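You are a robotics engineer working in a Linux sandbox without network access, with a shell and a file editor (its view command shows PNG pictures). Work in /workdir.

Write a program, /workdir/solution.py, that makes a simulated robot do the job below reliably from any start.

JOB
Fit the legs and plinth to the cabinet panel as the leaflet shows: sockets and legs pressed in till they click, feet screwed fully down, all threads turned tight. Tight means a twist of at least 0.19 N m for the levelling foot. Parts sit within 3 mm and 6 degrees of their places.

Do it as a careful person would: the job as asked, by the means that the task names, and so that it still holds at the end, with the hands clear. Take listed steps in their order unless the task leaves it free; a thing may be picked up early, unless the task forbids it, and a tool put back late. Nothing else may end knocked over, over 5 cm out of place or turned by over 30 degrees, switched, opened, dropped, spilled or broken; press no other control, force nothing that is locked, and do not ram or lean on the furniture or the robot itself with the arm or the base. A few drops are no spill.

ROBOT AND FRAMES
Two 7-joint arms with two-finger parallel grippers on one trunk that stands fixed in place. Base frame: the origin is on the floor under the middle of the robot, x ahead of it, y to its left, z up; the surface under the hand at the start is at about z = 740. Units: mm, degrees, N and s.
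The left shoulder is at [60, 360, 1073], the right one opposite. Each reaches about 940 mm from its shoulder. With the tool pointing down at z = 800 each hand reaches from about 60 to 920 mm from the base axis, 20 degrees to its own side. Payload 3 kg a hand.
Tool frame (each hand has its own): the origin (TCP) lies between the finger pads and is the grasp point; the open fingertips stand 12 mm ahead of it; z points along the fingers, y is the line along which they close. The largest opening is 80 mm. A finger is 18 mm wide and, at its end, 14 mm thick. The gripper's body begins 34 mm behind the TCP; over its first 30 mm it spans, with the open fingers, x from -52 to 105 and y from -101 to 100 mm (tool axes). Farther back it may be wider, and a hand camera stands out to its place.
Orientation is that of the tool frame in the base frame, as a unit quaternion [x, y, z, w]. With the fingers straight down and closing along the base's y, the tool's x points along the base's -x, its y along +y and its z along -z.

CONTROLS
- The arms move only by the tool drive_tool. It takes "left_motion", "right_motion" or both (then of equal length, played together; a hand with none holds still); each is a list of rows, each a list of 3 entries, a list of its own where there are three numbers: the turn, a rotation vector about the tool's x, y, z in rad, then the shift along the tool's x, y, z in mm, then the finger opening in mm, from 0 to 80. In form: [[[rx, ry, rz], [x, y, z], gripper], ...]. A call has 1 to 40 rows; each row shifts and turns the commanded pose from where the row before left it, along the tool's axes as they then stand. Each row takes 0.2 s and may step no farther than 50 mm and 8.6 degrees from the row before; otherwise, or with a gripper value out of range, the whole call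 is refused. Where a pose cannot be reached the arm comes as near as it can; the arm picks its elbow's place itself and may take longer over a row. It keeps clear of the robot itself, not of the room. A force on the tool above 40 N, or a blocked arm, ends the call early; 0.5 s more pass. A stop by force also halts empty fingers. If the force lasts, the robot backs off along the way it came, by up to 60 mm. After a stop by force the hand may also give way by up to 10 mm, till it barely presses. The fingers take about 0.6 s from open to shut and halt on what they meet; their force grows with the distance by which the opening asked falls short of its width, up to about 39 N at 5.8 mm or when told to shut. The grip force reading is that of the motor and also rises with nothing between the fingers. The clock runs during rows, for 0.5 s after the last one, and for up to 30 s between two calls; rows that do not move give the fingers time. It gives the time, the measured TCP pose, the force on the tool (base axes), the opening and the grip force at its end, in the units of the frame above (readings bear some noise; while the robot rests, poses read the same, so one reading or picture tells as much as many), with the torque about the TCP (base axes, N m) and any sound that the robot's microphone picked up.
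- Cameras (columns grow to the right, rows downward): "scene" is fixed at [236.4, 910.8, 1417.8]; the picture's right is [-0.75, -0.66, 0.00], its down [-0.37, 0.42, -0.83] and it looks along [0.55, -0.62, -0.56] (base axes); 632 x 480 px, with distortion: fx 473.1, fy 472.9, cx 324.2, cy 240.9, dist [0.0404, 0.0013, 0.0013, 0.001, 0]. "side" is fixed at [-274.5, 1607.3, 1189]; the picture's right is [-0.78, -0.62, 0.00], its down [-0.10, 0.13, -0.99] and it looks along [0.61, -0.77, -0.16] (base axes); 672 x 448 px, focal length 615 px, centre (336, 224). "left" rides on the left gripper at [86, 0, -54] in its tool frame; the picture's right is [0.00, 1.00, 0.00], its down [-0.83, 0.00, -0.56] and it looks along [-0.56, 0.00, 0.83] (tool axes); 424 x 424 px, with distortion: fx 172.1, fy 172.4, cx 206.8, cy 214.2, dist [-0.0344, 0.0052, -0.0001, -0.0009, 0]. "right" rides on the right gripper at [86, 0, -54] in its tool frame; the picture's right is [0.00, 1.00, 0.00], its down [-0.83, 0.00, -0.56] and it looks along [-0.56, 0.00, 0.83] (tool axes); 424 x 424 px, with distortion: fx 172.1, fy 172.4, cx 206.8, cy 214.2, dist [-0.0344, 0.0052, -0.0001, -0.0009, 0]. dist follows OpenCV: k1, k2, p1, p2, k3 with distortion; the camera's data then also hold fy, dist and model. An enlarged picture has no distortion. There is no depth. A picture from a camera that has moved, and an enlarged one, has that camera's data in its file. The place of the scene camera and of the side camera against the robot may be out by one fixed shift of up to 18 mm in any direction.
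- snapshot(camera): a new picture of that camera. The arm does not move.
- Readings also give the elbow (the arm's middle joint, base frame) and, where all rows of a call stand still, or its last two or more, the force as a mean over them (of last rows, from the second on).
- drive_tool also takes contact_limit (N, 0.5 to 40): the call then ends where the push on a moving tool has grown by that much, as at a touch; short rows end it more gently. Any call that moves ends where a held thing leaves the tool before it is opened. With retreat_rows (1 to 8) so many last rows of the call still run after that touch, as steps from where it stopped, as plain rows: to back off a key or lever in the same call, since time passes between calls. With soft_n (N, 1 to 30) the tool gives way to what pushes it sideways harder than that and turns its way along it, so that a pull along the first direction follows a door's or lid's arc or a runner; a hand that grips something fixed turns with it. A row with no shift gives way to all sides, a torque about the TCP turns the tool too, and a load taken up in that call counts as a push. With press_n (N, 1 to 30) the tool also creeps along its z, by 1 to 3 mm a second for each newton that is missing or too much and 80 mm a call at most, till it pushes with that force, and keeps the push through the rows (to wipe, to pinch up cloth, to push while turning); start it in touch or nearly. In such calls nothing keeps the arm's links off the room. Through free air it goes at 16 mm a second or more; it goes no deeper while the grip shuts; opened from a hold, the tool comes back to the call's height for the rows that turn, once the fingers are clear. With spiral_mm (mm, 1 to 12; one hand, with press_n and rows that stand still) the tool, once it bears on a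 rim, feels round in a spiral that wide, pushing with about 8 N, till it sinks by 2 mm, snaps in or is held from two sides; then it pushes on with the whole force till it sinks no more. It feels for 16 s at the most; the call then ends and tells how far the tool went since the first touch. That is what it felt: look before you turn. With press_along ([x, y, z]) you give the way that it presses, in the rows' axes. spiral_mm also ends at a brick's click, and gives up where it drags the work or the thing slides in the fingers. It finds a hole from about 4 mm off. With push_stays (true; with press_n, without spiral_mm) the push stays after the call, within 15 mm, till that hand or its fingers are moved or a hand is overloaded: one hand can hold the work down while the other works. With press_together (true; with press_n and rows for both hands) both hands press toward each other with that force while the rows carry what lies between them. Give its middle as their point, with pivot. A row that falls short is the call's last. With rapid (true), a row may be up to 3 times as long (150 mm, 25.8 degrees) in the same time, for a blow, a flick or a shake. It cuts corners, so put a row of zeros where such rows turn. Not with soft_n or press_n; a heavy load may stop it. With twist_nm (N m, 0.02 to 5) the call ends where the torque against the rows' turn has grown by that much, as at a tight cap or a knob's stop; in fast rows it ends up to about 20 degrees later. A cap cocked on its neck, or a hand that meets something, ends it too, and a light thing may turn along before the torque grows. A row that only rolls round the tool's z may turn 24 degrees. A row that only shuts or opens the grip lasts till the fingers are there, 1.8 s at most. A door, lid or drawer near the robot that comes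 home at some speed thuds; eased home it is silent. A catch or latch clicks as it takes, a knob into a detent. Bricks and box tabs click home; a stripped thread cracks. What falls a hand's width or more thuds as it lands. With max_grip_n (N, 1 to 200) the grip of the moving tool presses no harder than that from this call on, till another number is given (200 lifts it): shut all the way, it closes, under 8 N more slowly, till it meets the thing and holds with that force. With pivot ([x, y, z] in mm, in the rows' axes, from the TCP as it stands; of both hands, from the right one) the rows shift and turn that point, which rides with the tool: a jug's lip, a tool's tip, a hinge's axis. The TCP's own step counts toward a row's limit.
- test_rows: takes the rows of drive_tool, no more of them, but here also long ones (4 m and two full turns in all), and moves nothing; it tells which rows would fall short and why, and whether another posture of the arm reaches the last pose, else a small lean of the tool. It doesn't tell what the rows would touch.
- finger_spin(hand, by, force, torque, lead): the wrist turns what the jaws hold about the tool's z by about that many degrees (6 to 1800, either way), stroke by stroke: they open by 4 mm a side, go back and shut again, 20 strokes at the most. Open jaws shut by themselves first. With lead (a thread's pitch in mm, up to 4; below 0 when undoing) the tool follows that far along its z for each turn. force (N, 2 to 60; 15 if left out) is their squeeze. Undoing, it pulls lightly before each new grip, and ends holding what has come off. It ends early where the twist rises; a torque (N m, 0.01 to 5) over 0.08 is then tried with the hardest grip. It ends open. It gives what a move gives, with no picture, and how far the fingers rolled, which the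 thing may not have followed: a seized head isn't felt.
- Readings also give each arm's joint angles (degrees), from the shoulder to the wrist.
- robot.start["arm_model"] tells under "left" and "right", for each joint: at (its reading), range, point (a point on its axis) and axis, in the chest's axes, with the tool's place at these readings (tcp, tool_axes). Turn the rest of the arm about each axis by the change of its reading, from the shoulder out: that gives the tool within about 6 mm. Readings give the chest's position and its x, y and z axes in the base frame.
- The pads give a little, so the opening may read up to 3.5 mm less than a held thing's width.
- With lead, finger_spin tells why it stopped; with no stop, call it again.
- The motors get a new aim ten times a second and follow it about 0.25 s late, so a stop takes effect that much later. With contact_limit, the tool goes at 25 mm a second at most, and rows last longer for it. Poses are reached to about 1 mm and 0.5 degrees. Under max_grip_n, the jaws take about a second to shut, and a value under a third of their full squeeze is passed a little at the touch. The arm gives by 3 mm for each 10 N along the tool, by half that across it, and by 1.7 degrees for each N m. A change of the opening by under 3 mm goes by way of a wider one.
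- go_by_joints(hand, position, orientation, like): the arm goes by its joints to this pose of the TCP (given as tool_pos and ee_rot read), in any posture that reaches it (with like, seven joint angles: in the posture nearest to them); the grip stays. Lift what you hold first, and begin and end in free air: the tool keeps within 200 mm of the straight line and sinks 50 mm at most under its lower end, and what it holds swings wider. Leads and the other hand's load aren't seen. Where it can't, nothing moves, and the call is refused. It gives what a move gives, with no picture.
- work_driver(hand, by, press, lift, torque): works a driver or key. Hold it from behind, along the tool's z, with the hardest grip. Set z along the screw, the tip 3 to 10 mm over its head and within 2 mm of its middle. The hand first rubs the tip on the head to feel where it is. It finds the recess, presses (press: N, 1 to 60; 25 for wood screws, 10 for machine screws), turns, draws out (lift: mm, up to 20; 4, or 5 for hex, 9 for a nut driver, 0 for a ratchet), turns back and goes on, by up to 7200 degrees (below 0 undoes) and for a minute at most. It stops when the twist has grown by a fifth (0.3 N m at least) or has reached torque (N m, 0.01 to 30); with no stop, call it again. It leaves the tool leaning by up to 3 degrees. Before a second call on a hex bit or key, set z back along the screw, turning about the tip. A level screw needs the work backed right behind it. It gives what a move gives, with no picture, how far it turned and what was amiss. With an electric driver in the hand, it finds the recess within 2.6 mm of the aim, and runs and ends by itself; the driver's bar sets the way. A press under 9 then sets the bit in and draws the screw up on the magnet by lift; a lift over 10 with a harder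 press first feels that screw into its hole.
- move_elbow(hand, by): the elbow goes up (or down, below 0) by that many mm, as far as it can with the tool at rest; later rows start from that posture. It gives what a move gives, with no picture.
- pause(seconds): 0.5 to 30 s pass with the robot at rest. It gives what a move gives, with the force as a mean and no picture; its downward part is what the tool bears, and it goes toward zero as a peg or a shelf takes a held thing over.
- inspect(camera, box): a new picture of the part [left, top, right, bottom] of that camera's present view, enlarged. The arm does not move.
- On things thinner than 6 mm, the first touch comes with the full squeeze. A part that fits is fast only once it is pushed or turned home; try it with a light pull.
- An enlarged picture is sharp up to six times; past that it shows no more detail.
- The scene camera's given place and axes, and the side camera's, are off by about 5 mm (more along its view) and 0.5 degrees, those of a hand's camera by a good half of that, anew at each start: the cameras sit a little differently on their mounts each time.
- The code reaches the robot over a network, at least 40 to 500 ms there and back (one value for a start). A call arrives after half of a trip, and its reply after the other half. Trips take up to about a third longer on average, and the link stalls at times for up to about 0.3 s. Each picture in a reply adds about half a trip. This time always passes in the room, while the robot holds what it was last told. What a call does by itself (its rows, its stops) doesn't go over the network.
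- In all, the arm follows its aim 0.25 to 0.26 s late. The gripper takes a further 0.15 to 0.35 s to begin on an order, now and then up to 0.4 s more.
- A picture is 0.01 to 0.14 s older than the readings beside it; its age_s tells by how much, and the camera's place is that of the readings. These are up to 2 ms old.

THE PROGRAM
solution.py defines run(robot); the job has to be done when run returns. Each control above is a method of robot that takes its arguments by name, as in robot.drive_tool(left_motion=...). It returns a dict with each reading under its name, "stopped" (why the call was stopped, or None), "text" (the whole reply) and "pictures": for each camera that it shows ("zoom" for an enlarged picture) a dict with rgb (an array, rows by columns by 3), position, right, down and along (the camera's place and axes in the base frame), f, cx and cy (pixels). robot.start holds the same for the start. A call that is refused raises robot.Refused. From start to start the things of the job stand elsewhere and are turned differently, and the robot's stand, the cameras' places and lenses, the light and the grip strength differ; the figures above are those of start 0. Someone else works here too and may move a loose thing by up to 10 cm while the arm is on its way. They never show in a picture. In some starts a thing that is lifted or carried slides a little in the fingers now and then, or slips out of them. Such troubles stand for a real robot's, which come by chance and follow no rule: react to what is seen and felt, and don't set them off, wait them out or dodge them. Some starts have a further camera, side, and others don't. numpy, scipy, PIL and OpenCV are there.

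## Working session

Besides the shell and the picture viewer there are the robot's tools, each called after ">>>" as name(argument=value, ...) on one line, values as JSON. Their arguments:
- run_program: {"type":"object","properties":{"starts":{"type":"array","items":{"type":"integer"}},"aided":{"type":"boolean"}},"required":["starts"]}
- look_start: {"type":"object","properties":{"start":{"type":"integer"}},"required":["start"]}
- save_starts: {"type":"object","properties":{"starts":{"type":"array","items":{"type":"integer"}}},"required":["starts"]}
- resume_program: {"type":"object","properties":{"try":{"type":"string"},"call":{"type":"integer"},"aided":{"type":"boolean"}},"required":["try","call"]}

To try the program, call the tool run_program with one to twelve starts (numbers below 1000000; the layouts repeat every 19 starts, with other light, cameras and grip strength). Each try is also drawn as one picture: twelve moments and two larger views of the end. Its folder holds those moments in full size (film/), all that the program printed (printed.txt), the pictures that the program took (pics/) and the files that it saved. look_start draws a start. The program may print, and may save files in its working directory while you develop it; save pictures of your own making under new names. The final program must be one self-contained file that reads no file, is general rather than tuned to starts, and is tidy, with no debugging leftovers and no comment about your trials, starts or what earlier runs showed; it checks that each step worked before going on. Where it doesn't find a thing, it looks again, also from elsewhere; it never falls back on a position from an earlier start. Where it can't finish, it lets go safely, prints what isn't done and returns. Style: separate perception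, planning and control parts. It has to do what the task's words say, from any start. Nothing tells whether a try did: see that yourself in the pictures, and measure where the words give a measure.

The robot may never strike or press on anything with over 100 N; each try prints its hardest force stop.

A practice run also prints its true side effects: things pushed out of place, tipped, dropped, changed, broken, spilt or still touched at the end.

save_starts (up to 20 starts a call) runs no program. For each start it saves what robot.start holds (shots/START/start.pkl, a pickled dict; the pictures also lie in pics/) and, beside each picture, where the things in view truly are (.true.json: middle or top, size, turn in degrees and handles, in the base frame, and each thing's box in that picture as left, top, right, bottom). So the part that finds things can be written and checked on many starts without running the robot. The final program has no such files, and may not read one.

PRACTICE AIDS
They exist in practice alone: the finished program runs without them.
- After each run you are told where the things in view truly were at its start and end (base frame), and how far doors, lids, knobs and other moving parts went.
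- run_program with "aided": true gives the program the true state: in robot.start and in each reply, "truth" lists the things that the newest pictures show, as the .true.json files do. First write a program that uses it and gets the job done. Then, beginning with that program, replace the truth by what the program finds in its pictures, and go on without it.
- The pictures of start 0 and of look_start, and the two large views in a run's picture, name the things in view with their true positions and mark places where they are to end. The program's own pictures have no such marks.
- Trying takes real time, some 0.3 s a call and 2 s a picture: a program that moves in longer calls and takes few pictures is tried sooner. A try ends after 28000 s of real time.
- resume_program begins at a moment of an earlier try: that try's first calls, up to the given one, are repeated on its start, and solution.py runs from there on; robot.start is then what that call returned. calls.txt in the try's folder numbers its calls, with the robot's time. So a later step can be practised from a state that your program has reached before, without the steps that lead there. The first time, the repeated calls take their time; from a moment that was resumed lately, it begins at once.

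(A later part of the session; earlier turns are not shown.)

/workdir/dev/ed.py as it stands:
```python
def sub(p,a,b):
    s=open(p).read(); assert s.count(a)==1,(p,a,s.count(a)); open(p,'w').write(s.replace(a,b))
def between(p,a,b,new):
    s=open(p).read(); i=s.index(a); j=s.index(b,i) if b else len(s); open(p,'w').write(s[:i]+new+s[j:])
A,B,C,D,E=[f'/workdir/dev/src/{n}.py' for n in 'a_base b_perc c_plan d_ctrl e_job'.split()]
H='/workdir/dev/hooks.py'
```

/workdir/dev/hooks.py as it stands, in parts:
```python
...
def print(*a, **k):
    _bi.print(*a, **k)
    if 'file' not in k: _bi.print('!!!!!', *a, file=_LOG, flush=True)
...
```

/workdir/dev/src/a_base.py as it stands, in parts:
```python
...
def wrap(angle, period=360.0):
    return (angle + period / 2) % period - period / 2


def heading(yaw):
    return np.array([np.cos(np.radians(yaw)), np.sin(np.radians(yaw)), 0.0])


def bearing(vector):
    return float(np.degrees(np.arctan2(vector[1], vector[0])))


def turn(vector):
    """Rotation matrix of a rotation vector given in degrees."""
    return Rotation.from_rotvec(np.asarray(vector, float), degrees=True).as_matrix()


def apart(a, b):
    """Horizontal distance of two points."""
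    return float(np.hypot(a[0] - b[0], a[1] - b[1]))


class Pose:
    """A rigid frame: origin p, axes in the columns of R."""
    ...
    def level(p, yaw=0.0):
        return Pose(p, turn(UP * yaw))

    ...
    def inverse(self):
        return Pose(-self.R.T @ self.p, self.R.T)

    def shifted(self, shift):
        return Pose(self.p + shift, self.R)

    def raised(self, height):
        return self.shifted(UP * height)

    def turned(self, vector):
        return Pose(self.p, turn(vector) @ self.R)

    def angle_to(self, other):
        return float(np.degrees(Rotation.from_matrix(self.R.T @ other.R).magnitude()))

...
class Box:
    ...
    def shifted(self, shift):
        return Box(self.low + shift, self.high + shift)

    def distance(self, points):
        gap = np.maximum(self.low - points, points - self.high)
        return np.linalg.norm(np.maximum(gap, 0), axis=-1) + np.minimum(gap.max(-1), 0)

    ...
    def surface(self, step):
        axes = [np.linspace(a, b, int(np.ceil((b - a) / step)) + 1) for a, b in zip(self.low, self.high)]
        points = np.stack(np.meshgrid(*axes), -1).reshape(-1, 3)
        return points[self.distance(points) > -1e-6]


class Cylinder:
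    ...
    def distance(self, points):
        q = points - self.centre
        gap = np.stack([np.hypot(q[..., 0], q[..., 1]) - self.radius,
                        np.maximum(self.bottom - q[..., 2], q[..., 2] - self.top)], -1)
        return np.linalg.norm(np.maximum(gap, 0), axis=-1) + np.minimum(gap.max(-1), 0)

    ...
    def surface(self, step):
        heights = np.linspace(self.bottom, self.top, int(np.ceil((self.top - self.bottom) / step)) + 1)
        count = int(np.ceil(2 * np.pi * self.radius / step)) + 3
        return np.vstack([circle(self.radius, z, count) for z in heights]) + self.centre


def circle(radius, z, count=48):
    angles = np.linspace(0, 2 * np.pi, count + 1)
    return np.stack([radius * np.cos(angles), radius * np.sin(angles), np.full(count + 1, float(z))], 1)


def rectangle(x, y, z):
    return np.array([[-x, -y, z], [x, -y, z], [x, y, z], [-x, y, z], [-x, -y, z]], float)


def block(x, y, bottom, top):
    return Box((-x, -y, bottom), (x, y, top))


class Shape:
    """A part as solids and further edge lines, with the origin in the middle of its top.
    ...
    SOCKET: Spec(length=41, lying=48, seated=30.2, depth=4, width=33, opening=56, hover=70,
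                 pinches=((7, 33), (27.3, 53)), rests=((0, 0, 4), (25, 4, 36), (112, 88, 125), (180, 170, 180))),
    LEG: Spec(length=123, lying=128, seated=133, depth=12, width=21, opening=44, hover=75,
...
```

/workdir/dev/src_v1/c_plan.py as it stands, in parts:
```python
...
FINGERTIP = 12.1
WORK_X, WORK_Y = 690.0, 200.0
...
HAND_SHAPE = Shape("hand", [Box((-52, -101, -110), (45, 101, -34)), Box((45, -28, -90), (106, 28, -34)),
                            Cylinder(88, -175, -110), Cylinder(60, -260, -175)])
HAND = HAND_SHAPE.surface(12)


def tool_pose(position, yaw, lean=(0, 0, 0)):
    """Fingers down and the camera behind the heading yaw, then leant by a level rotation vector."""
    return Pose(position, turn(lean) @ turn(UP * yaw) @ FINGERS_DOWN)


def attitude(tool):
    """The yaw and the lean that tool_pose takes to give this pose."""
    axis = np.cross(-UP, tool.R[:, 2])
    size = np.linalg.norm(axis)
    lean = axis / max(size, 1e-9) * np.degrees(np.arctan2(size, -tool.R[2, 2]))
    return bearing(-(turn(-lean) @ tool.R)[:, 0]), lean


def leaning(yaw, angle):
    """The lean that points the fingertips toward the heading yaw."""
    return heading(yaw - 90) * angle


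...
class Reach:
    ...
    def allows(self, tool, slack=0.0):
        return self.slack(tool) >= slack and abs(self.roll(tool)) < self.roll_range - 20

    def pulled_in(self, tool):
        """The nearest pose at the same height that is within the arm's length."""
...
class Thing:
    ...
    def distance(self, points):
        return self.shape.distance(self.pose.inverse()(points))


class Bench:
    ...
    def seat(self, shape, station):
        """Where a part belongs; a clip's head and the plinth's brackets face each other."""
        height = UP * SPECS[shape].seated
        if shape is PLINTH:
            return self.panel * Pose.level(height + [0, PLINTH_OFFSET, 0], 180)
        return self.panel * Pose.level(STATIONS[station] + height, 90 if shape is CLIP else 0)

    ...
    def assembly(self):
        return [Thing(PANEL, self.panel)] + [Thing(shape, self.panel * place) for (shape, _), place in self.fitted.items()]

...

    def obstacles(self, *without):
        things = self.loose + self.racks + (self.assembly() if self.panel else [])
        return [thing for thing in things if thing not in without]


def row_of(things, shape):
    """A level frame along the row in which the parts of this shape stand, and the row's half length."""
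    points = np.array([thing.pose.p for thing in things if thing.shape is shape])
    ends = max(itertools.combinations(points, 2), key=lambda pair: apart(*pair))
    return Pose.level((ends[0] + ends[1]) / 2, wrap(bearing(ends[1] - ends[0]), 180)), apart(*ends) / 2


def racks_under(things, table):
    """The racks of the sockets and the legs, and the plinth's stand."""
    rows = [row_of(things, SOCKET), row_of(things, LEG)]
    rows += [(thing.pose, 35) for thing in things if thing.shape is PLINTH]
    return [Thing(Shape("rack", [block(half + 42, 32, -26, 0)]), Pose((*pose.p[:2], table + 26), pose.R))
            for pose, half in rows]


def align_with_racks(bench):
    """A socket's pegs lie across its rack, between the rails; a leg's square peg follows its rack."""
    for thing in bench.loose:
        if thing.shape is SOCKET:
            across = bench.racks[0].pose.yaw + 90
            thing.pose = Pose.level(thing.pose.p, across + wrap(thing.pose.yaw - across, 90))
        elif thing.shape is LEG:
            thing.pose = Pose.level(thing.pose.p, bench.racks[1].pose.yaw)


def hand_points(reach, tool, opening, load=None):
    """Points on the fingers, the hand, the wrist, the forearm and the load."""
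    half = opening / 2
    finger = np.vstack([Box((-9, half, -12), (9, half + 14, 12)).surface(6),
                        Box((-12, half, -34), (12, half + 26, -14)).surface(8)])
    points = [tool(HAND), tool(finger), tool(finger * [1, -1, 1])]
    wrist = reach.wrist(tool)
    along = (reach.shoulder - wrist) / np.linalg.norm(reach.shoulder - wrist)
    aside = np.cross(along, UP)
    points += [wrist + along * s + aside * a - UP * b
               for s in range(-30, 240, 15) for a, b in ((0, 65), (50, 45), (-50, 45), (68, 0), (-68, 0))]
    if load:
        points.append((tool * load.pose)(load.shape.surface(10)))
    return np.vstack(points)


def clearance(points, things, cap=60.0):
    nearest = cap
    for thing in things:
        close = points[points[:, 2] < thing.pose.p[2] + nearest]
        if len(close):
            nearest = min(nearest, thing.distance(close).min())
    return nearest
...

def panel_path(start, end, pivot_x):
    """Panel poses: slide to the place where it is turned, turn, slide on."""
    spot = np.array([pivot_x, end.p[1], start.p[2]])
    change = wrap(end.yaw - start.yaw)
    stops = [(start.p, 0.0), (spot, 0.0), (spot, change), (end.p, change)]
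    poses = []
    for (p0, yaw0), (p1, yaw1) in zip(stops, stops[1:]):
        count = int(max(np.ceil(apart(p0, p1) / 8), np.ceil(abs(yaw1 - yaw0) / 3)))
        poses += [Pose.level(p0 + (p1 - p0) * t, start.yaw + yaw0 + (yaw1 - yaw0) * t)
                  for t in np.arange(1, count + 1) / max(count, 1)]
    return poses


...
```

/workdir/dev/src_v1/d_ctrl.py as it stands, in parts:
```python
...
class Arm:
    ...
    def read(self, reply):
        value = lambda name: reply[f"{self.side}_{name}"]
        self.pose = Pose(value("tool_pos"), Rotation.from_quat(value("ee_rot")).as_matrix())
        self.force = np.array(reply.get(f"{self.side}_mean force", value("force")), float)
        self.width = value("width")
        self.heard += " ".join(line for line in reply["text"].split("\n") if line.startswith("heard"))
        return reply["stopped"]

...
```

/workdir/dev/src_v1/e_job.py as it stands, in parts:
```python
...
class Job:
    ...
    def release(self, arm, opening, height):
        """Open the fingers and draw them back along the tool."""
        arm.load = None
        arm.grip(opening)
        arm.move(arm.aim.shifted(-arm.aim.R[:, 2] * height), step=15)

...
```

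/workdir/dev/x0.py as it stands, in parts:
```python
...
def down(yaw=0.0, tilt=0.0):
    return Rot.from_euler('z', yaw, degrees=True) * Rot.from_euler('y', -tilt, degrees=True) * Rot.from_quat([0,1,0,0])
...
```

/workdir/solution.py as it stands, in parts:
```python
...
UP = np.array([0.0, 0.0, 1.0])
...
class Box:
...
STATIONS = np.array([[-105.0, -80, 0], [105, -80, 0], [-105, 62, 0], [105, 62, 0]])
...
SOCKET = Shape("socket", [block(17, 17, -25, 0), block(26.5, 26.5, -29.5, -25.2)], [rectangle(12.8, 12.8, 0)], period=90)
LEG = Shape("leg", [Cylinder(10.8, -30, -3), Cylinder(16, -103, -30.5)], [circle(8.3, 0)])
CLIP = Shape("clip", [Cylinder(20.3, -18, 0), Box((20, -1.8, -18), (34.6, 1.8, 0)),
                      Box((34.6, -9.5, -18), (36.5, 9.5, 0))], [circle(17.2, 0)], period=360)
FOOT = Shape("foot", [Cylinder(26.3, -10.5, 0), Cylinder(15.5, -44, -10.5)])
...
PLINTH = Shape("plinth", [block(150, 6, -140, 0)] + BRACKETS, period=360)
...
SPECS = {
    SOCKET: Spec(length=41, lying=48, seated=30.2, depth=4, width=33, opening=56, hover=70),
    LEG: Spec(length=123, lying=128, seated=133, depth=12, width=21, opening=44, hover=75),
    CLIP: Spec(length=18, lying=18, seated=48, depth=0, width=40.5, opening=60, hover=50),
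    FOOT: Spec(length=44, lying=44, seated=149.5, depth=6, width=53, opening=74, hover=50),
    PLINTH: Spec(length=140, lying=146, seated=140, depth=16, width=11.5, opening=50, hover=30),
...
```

```bash
cd /workdir; cat > /tmp/e.py <<'E'
exec(open('/workdir/dev/ed.py').read())
sub(A,'(25, 4, 36)','(25, 4, 40)')
sub(A,'''def apart(a, b):''','''def swing(start, end):
    """The least rotation vector, in degrees, that takes one direction into the other."""
    axis = np.cross(start, end)
    size = np.linalg.norm(axis)
    return axis / max(size, 1e-9) * np.degrees(np.arctan2(size, np.dot(start, end)))


def apart(a, b):''')
sub(C,'''    axis = np.cross(-UP, tool.R[:, 2])
    size = np.linalg.norm(axis)
    lean = axis / max(size, 1e-9) * np.degrees(np.arctan2(size, -tool.R[2, 2]))
''','''    lean = swing(-UP, tool.R[:, 2])
''')
sub(C,'''HAND = HAND_SHAPE.surface(12)
''','''HAND = HAND_SHAPE.surface(12)
HAND_PROFILE = cv2.convexHull(HAND[:, [0, 2]].astype(np.float32))[:, 0]
GRASP_ROOM, CARRY_ROOM, TRAVEL_ROOM = 7.0, 18.0, 22.0
NEARLY_UPRIGHT = 35.0
''')
sub(C,'''        return self.shape.distance(self.pose.inverse()(points))
''','''        return self.shape.whole.distance(self.pose.inverse()(points))

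    @property
    def points(self):
        return self.pose(self.shape.whole.points)

    @property
    def middle(self):
        return self.pose(-UP * SPECS[self.shape].length / 2)
''')
sub(C,'''    def obstacles(self, *without):
        things = self.loose + self.racks + (self.assembly() if self.panel else [])
        return [thing for thing in things if thing not in without]
''','''    def finished(self):
        """The legs and the feet as they will stand."""
        return [Thing(shape, self.seat(shape, station)) for shape in (LEG, FOOT) for station in range(len(STATIONS))]

    def fixtures(self):
        return self.racks + (self.assembly() if self.panel else [])

    def obstacles(self, *without):
        return [thing for thing in self.loose + self.fixtures() if thing not in without]

    def add(self, shape, pose):
        """Note a loose part; one that stands is made level, and hidden pegs follow the rack or socket they are in."""
        if shape is CLIP and pose.tilt > 90:
            pose = pose * Pose(-UP * SPECS[CLIP].length, turn([180, 0, 0]))
        thing = Thing(shape, pose)
        if pose.tilt < 3:
            middle, yaw = thing.middle, pose.yaw
            tip = pose(-UP * (SPECS[shape].length - 4))
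            holder = next((other for other in self.fixtures() if other.distance(tip) < 0), None)
            if holder and shape is LEG:
                yaw = holder.pose.yaw
            elif holder in self.racks and shape is SOCKET:
                yaw = holder.pose.yaw + 90 + wrap(yaw - holder.pose.yaw, 90)
            thing.pose = Pose.level(middle + UP * SPECS[shape].length / 2, yaw)
        self.loose.append(thing)
''')
between(C,'def racks_under','def panel_path','''def racks_under(things, table):
    """The racks of the sockets and the legs, and the plinth's stand."""
    (sockets, socket_span), (legs, leg_span) = row_of(things, SOCKET), row_of(things, LEG)
    racks = [(sockets, socket_span + 34, 32, 18), (legs, leg_span + 27, 22, 25)]
    racks += [(thing.pose, 77, 32, 26) for thing in things if thing.shape is PLINTH]
    return [Thing(Shape("rack", [block(x, y, -height, 0)]), Pose((*pose.p[:2], table + height), pose.R))
            for pose, x, y, height in racks]


@functools.cache
def finger_points(opening):
    half = opening / 2
    finger = np.vstack([Box((-9, half, -12), (9, half + 14, 12)).surface(6),
                        Box((-12, half, -34), (12, half + 26, -14)).surface(8)])
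    return np.vstack([finger, finger * [1, -1, 1]])


def arm_points(reach, tool):
    """Points on the hand, the wrist and the forearm."""
    wrist = reach.wrist(tool)
    along = (reach.shoulder - wrist) / np.linalg.norm(reach.shoulder - wrist)
    girth = np.array([np.cross(along, UP) * a - UP * b for a, b in ((0, 65), (50, 45), (-50, 45), (68, 0), (-68, 0))])
    return np.vstack([tool(HAND), *(wrist + along * s + girth for s in range(-30, 240, 15))])


def clearance(points, things, table, cap):
    """How far the points stay from the things and the table, up to cap."""
    nearest = min(cap, points[:, 2].min() - table)
    for thing in things:
        close = points[points[:, 2] < thing.points[:, 2].max() + max(nearest, 0) + 1]
        if len(close):
            nearest = min(nearest, thing.distance(close).min())
    return nearest


def plan_route(reach, start, goal, opening, load, things, table):
    """Waypoints up, across and down. An empty hand keeps one height; a load is kept as low as the way allows."""
    room, descent = (CARRY_ROOM, 25.0) if load else (TRAVEL_ROOM, 0.0)
    poses = [start] + reach.between(start, goal, 30, 8)
    heights = []
    for pose in poses:
        points = np.vstack([arm_points(reach, pose), pose(finger_points(round(opening)))]
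                           + ([pose(load.points)] if load else []))
        lift = table + room - points[:, 2].min()
        while (gap := clearance(points + UP * lift, things, table, room)) < room - 1:
            lift += max(room - gap, 4)
        heights.append(pose.p[2] + lift)
    heights[0], heights[-1] = max(heights[0], start.p[2]), max(heights[-1], goal.p[2])
    index = np.arange(len(poses))
    heights = (np.array(heights) - descent * abs(index[:, None] - index)).max(1)
    route = [reach.pulled_in(pose.raised(height - pose.p[2])) for pose, height in zip(poses, heights)]
    return (route if load else [route[0], route[-1]]) + [goal]


def between_pads(shape, place):
    """Where the closing pads bring a part that lay at place in the tool frame."""
    across = bearing(place.R[1])
    if shape in (SOCKET, PLINTH):
        across -= wrap(across, 90)
    place = Pose(R=turn(swing(place.R @ heading(across), (0, 1, 0)))) * place
    return place.shifted([0, -place.p[1], 0])


class Grasp:
    """A way to take a thing. It can then be let go in the attitude release, and comes to rest at the tilt rest."""

    def __init__(self, thing, tool, width=None, opening=None):
        spec, place = SPECS[thing.shape], tool.inverse() * thing.pose
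        self.thing, self.tool, self.width, self.opening = thing, tool, width or spec.width, opening or spec.opening
        self.load = Thing(thing.shape, between_pads(thing.shape, place))
        self.overhang = max(0.0, -place(thing.shape.points)[:, 2].min())
        self.release, self.rest = tool * self.load.pose, 0.0

    def moved(self, pose):
        """The same grasp on the thing at another pose."""
        return Grasp(Thing(self.thing.shape, pose), pose * self.thing.pose.inverse() * self.tool, self.width, self.opening)

    def back(self, gap):
        """The tool drawn back along its axis till the TCP is gap from the thing."""
        return self.tool.shifted(-self.tool.R[:, 2] * (self.overhang + gap))

    def in_reach(self, reach, slack=0.0):
        return reach.allows(self.tool, slack) and reach.allows(self.back(48), -2)

    def room(self, reach, things, table):
        """How far the hand stays from the things on its way in; the fingers may come 5 mm nearer."""
        tools = (self.tool, self.back(17), self.back(48))
        fingers = np.vstack([tool(finger_points(self.opening)) for tool in tools])
        arm = np.vstack([arm_points(reach, tool) for tool in tools[::2]])
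        return min(clearance(fingers, things, table, 15) + 5, clearance(arm, things, table, 20))


def upright_grasps(reach, thing, final):
    """Groups of grasps from the thing's top, the least leant first; a final grasp is one that can also fit it."""
    shape, pose = thing.shape, thing.pose
    point, tilt = pose(-UP * SPECS[shape].depth), swing(UP, pose.R[:, 2])
    outward, facing = bearing(point - reach.shoulder), pose.turned(-tilt).yaw
    if shape is FOOT:
        yaws = [outward + offset for offset in range(0, 360, 15)]
    elif shape is CLIP:
        yaws = [facing + side + offset for offset in (0, -20, 20, -40, 40) for side in ((0,) if final else (0, 180))]
    else:
        yaws = [facing + offset for offset in range(0, 360, 90 if shape is LEG else 180)]
    for angle in (0, 1.5, 3, 4.5) if shape in (SOCKET, LEG) else (0,):
        yield [Grasp(thing, tool_pose(point, yaw, tilt).turned(leaning(outward, angle))) for yaw in yaws]
    if not final:
        for angle, short in [(angle, 0) for angle in range(5, 45, 6)] + [(42, 4), (48, 4), (48, 8)]:
            tools = [tool_pose(point, yaw, leaning(yaw, sign * angle)) for yaw in yaws for sign in (-1, 1)]
            yield [Grasp(thing, tool.shifted(-tool.R[:, 2] * short)) for tool in tools]


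def depth_below(profile, leans):
    """How far points (tool x and z) reach below the TCP at each lean about the closing line."""
    return (profile @ [np.sin(np.radians(leans)), np.cos(np.radians(leans))]).max(0)


def plan_release(grasp):
    """Choose the attitude, as near upright as the table allows the hand, in which to let go; gives its cost."""
    load, tilts = grasp.load, np.arange(-180, 180)
    leans = wrap(np.degrees(np.arctan2(-load.pose.R[0, 2], -load.pose.R[2, 2])) + tilts)
    floor = depth_below(load.points[:, [0, 2]], leans)
    tips = depth_below(np.array([[-9, FINGERTIP], [9, FINGERTIP]]), leans)
    free = (abs(leans) < 65) & (depth_below(HAND_PROFILE, leans) < floor - GRASP_ROOM - 1) & (tips < floor - 3)
    for rest, least, most in SPECS[load.shape].rests:
        costs = np.where(free & (abs(tilts) >= least) & (abs(tilts) <= most),
                         10 * rest + 2 * abs(abs(tilts) - rest) + abs(leans) / 2, np.inf)
        if costs.min() < np.inf:
            yaw = attitude(grasp.tool)[0]
            grasp.release = tool_pose((0, 0, 0), yaw, leaning(yaw, leans[costs.argmin()])) * load.pose
            grasp.rest = rest
            return costs.min()
    return np.inf


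def righting_grasps(thing, table, rolls=(0, -12, 12, -22, 22)):
    """Groups of grasps on a thing that has toppled; those that turn it farthest toward upright come first."""
    shape, pose = thing.shape, thing.pose
    if shape is SOCKET:
        yaws = [bearing(axis) + side for axis in pose.R.T[:2] if abs(axis[2]) < 0.72 for side in (-90, 90)]
    elif 20 < pose.tilt < 160:
        yaws = [bearing(pose.R[:, 2]) + side for side in (0, 180)]
    else:
        yaws, rolls = range(0, 360, 20), (0,)
    rated = []
    for yaw, lean, roll in itertools.product(yaws, range(-60, 61, 5), rolls):
        pointing = tool_pose((0, 0, 0), yaw, leaning(yaw, lean) + leaning(yaw + 90, roll))
        for (depth, width), short in itertools.product(SPECS[shape].pinches, (0, 4, 8)):
            tool = pointing.shifted(pose(-UP * depth) - pointing.R[:, 2] * short)
            if (HAND @ tool.R[2]).min() + tool.p[2] < table + GRASP_ROOM:
                continue
            grasp = Grasp(thing, tool, width, width + 20)
            shut = np.vstack([finger_points(width + 3), rectangle(50, 0, -32), circle(10, -32, 4)])
            if grasp.load.distance(shut).min() > 0 and thing.distance(tool(finger_points(grasp.opening))).min() > 2:
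                twist = (tool * grasp.load.pose).angle_to(pose)
                off_middle = abs(depth - SPECS[shape].length / 2)
                cost = plan_release(grasp) + abs(lean) / 2 + abs(roll) + 2 * twist + 2 * short + off_middle / 2
                rated += [(cost // 8, grasp)] if cost < np.inf else []
    rated.sort(key=lambda entry: entry[0])
    return [[grasp for _, grasp in group] for _, group in itertools.groupby(rated, lambda entry: entry[0])]


def grasp_groups(reach, thing, table, final):
    if final:
        return upright_grasps(reach, thing, True) if thing.pose.tilt < NEARLY_UPRIGHT else []
    return upright_grasps(reach, thing, False) if thing.pose.tilt < 1 else righting_grasps(thing, table)


def free_grasps(reach, groups, things, table):
    """Of each group, the grasp within reach that has the most room and turns the wrist least."""
    for group in groups:
        rated = []
        for grasp in group:
            room = grasp.room(reach, things, table) if grasp.in_reach(reach) else 0
            if room > GRASP_ROOM:
                skew = abs(wrap(grasp.load.pose.yaw, 180)) if grasp.thing.shape is CLIP else 0
                rated.append((room - abs(reach.roll(grasp.tool) + reach.roll_middle) / 30 - skew / 5, grasp))
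        if rated:
            yield max(rated, key=lambda entry: entry[0])[1]


def plan_grasp(reach, thing, things, table, final=True):
    return next(free_grasps(reach, grasp_groups(reach, thing, table, final), things, table), None)


def tool_for(reach, seat, load):
    """The tool pose that puts the load on its seat, turned as its symmetry and the wrist allow best."""
    period = {SOCKET: 180, LEG: 90, FOOT: 15}.get(load.shape, 360)
    options = [seat * Pose.level((0, 0, 0), yaw) * load.pose.inverse() for yaw in range(0, 360, period)]
    options = [tool for tool in options if reach.allows(tool, -1)]
    return min(options, key=lambda tool: tool.angle_to(tool_pose(tool.p, 0)), default=None)


def on_table(shape, pose, spot):
    """The pose shifted so that the part stands on the table with its middle over the spot."""
    thing = Thing(shape, pose)
    return pose.shifted(spot - [*thing.middle[:2], thing.points[:, 2].min()])


def free_spots(bench, things, near_y, near_x):
    """Points on the table that are clear of the things, the roomiest and handiest first."""
    rack_y = max(rack.pose.p[1] for rack in bench.racks)
    spots = np.array([(x, y, bench.table) for x in np.arange(near_x, WORK_X + 100, 20)
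                      for y in np.arange(-330, rack_y + 280, 20)])
    room = np.min([thing.distance(spots + UP * 5) for thing in things], 0)
    cost = -np.minimum(room, 115) + abs(spots[:, 0] - near_x - 50) / 5 + abs(spots[:, 1] - near_y) / 50
    return [spots[index] for index in np.argsort(cost) if room[index] > 50]


def plan_spot(carrier, grasp, reaches, bench, reserved):
    """A pose on the table, off the reserved space, at which to let go so that the next grasp has room."""
    shape, table, fetcher = grasp.thing.shape, bench.table, reaches[0]
    things = bench.obstacles(grasp.thing)
    later = things + bench.finished() * (shape in (CLIP, FOOT))
    carried = Grasp(Thing(shape, grasp.release), grasp.release * grasp.load.pose.inverse(), grasp.width, grasp.opening)
    tilt = swing(UP, grasp.release.R[:, 2])
    resting = on_table(shape, grasp.release.turned(tilt * (grasp.rest / max(grasp.release.tilt, 1e-6) - 1)), UP * table)
    toppled = grasp.rest > NEARLY_UPRIGHT
    onward = [option for group in (righting_grasps(Thing(shape, resting), table, (0,)) if toppled else [])
              for option in group if option.rest < grasp.rest][:24]
    for spot in free_spots(bench, things + list(reserved), grasp.tool.p[1], WORK_X - (50 if grasp.rest else 100)):
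        if not toppled and not fetcher.allows(tool_pose(spot + UP * SPECS[shape].length, 0), 12):
            continue
        for yaw in (0, 30, -30, 60, -60, 90, -90, 120, -120, 150, -150, 180):
            placing = carried.moved(on_table(shape, grasp.release.turned(UP * yaw), spot))
            if not (placing.in_reach(carrier, 5) and carrier.allows(placing.tool.raised(60))
                    and placing.room(carrier, things, -np.inf) > 14):
                continue
            left = Thing(shape, on_table(shape, resting.turned(UP * yaw), spot))
            if toppled:
                options = [option.moved(left.pose) for option in onward]
                if any(option.in_reach(reach, 12) and option.room(reach, things, -np.inf) > 16
                       for option in options for reach in reaches):
                    return placing.thing.pose
            elif plan_grasp(fetcher, left, later, table):
                return placing.thing.pose
    return None


def plan_relay(reaches, thing, bench, reserved):
    """(reach, grasp, pose to let go at) that brings the thing nearest to where the first arm can fit it, or None."""
    things, plans = bench.obstacles(thing), []
    for reach, final in ((reaches[0], True), (reaches[1], False), (reaches[0], False)):
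        groups = grasp_groups(reach, thing, bench.table, final)
        for grasp in itertools.islice(free_grasps(reach, groups, things, bench.table), 3):
            if final:
                grasp.release = grasp.release.turned(-swing(UP, grasp.release.R[:, 2]))
            placed = plan_spot(reach, grasp, reaches, bench, reserved)
            if placed:
                plans.append((reach, grasp, placed))
                break
        if plans and plans[-1][1].rest == 0:
            break
    return min(plans, key=lambda plan: plan[1].rest, default=None)


def in_the_way(reaches, thing, bench):
    """The fewest loose things that have to go before a hand can take this one, or None if that does not help."""
    others, best = [other for other in bench.loose if other is not thing and apart(other.pose.p, thing.pose.p) < 400], None
    for reach in reaches:
        groups = grasp_groups(reach, thing, bench.table, False)
        for grasp in free_grasps(reach, groups, bench.fixtures(), bench.table):
            blockers = [other for other in others if grasp.room(reach, [other], bench.table) <= GRASP_ROOM]
            best = blockers if best is None or len(blockers) < len(best) else best
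    return best


''')
E
python /tmp/e.py; cat dev/t9.py; python -c "import sys,scipy;print(sys.version,scipy.__version__)"
```

```text
exec(open('/workdir/dev/off.py').read())
import pickle
st=pickle.load(open('shots/0/start.pkl','rb')); L,R=Reach(st,'left'),Reach(st,'right')
def bench_of(s):
    b=Bench()
    for t in truth(s):
        c=np.array(t['centre']); n=t['name']
        if 'panel' in n: b.panel=Pose.level((*c[:2],758),t['yaw'])
        elif 'clip' in n: b.loose.append(Thing(CLIP,Pose.level(np.r_[c[:2],758]-8*heading(t['yaw']),t['yaw'])))
        elif 'foot' in n: b.loose.append(Thing(FOOT,Pose((*c[:2],784))))
        elif 'socket' in n: b.loose.append(Thing(SOCKET,Pose((*c[:2],788))))
        elif 'tube' in n: b.loose.append(Thing(LEG,Pose((*c[:2],868))))
        elif 'plinth' in n: b.loose.append(Thing(PLINTH,Pose((732,-210,886))))
    b.racks=racks_under(b.loose,740); align_with_racks(b); return b
def desc(g):
    if g is None: return '-'
    y,l=attitude(g); return f'{y:.0f}/{np.linalg.norm(l):.0f}'
if __name__=='__main__':
  for s in range(19):
    b=bench_of(s); t0=time.time(); d=plan_drag(L,b,range(4)); t1=time.time()
    out=[]
    pl=[t for t in b.loose if t.shape is PLINTH][0]
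    for t in sorted(b.loose,key=lambda t:t.pose.p[0]):
        if t.shape in (FOOT,CLIP) or s==0:
            g=lambda r,u,*w: desc(plan_grasp(r,t,b.obstacles(t,*w,*b.racks),740,u))
            a=g(L,True)
            if a=='-':
                a='Lp'+g(L,True,pl)
                if a=='Lp-': a='R'+g(R,False)
                if a=='R-': a='Rp'+g(R,False,pl)
            out.append(t.shape.name[0]+a)
    print(s,d.station,round(attitude(d.handle)[0]),round(d.pivot_x),len(d.blockers),*out,'%.1f %.1f'%(t1-t0,time.time()-t1))
3.13.15 (main, Aug  5 2026, 12:25:43) [GCC 15.3.0] 1.16.1
```

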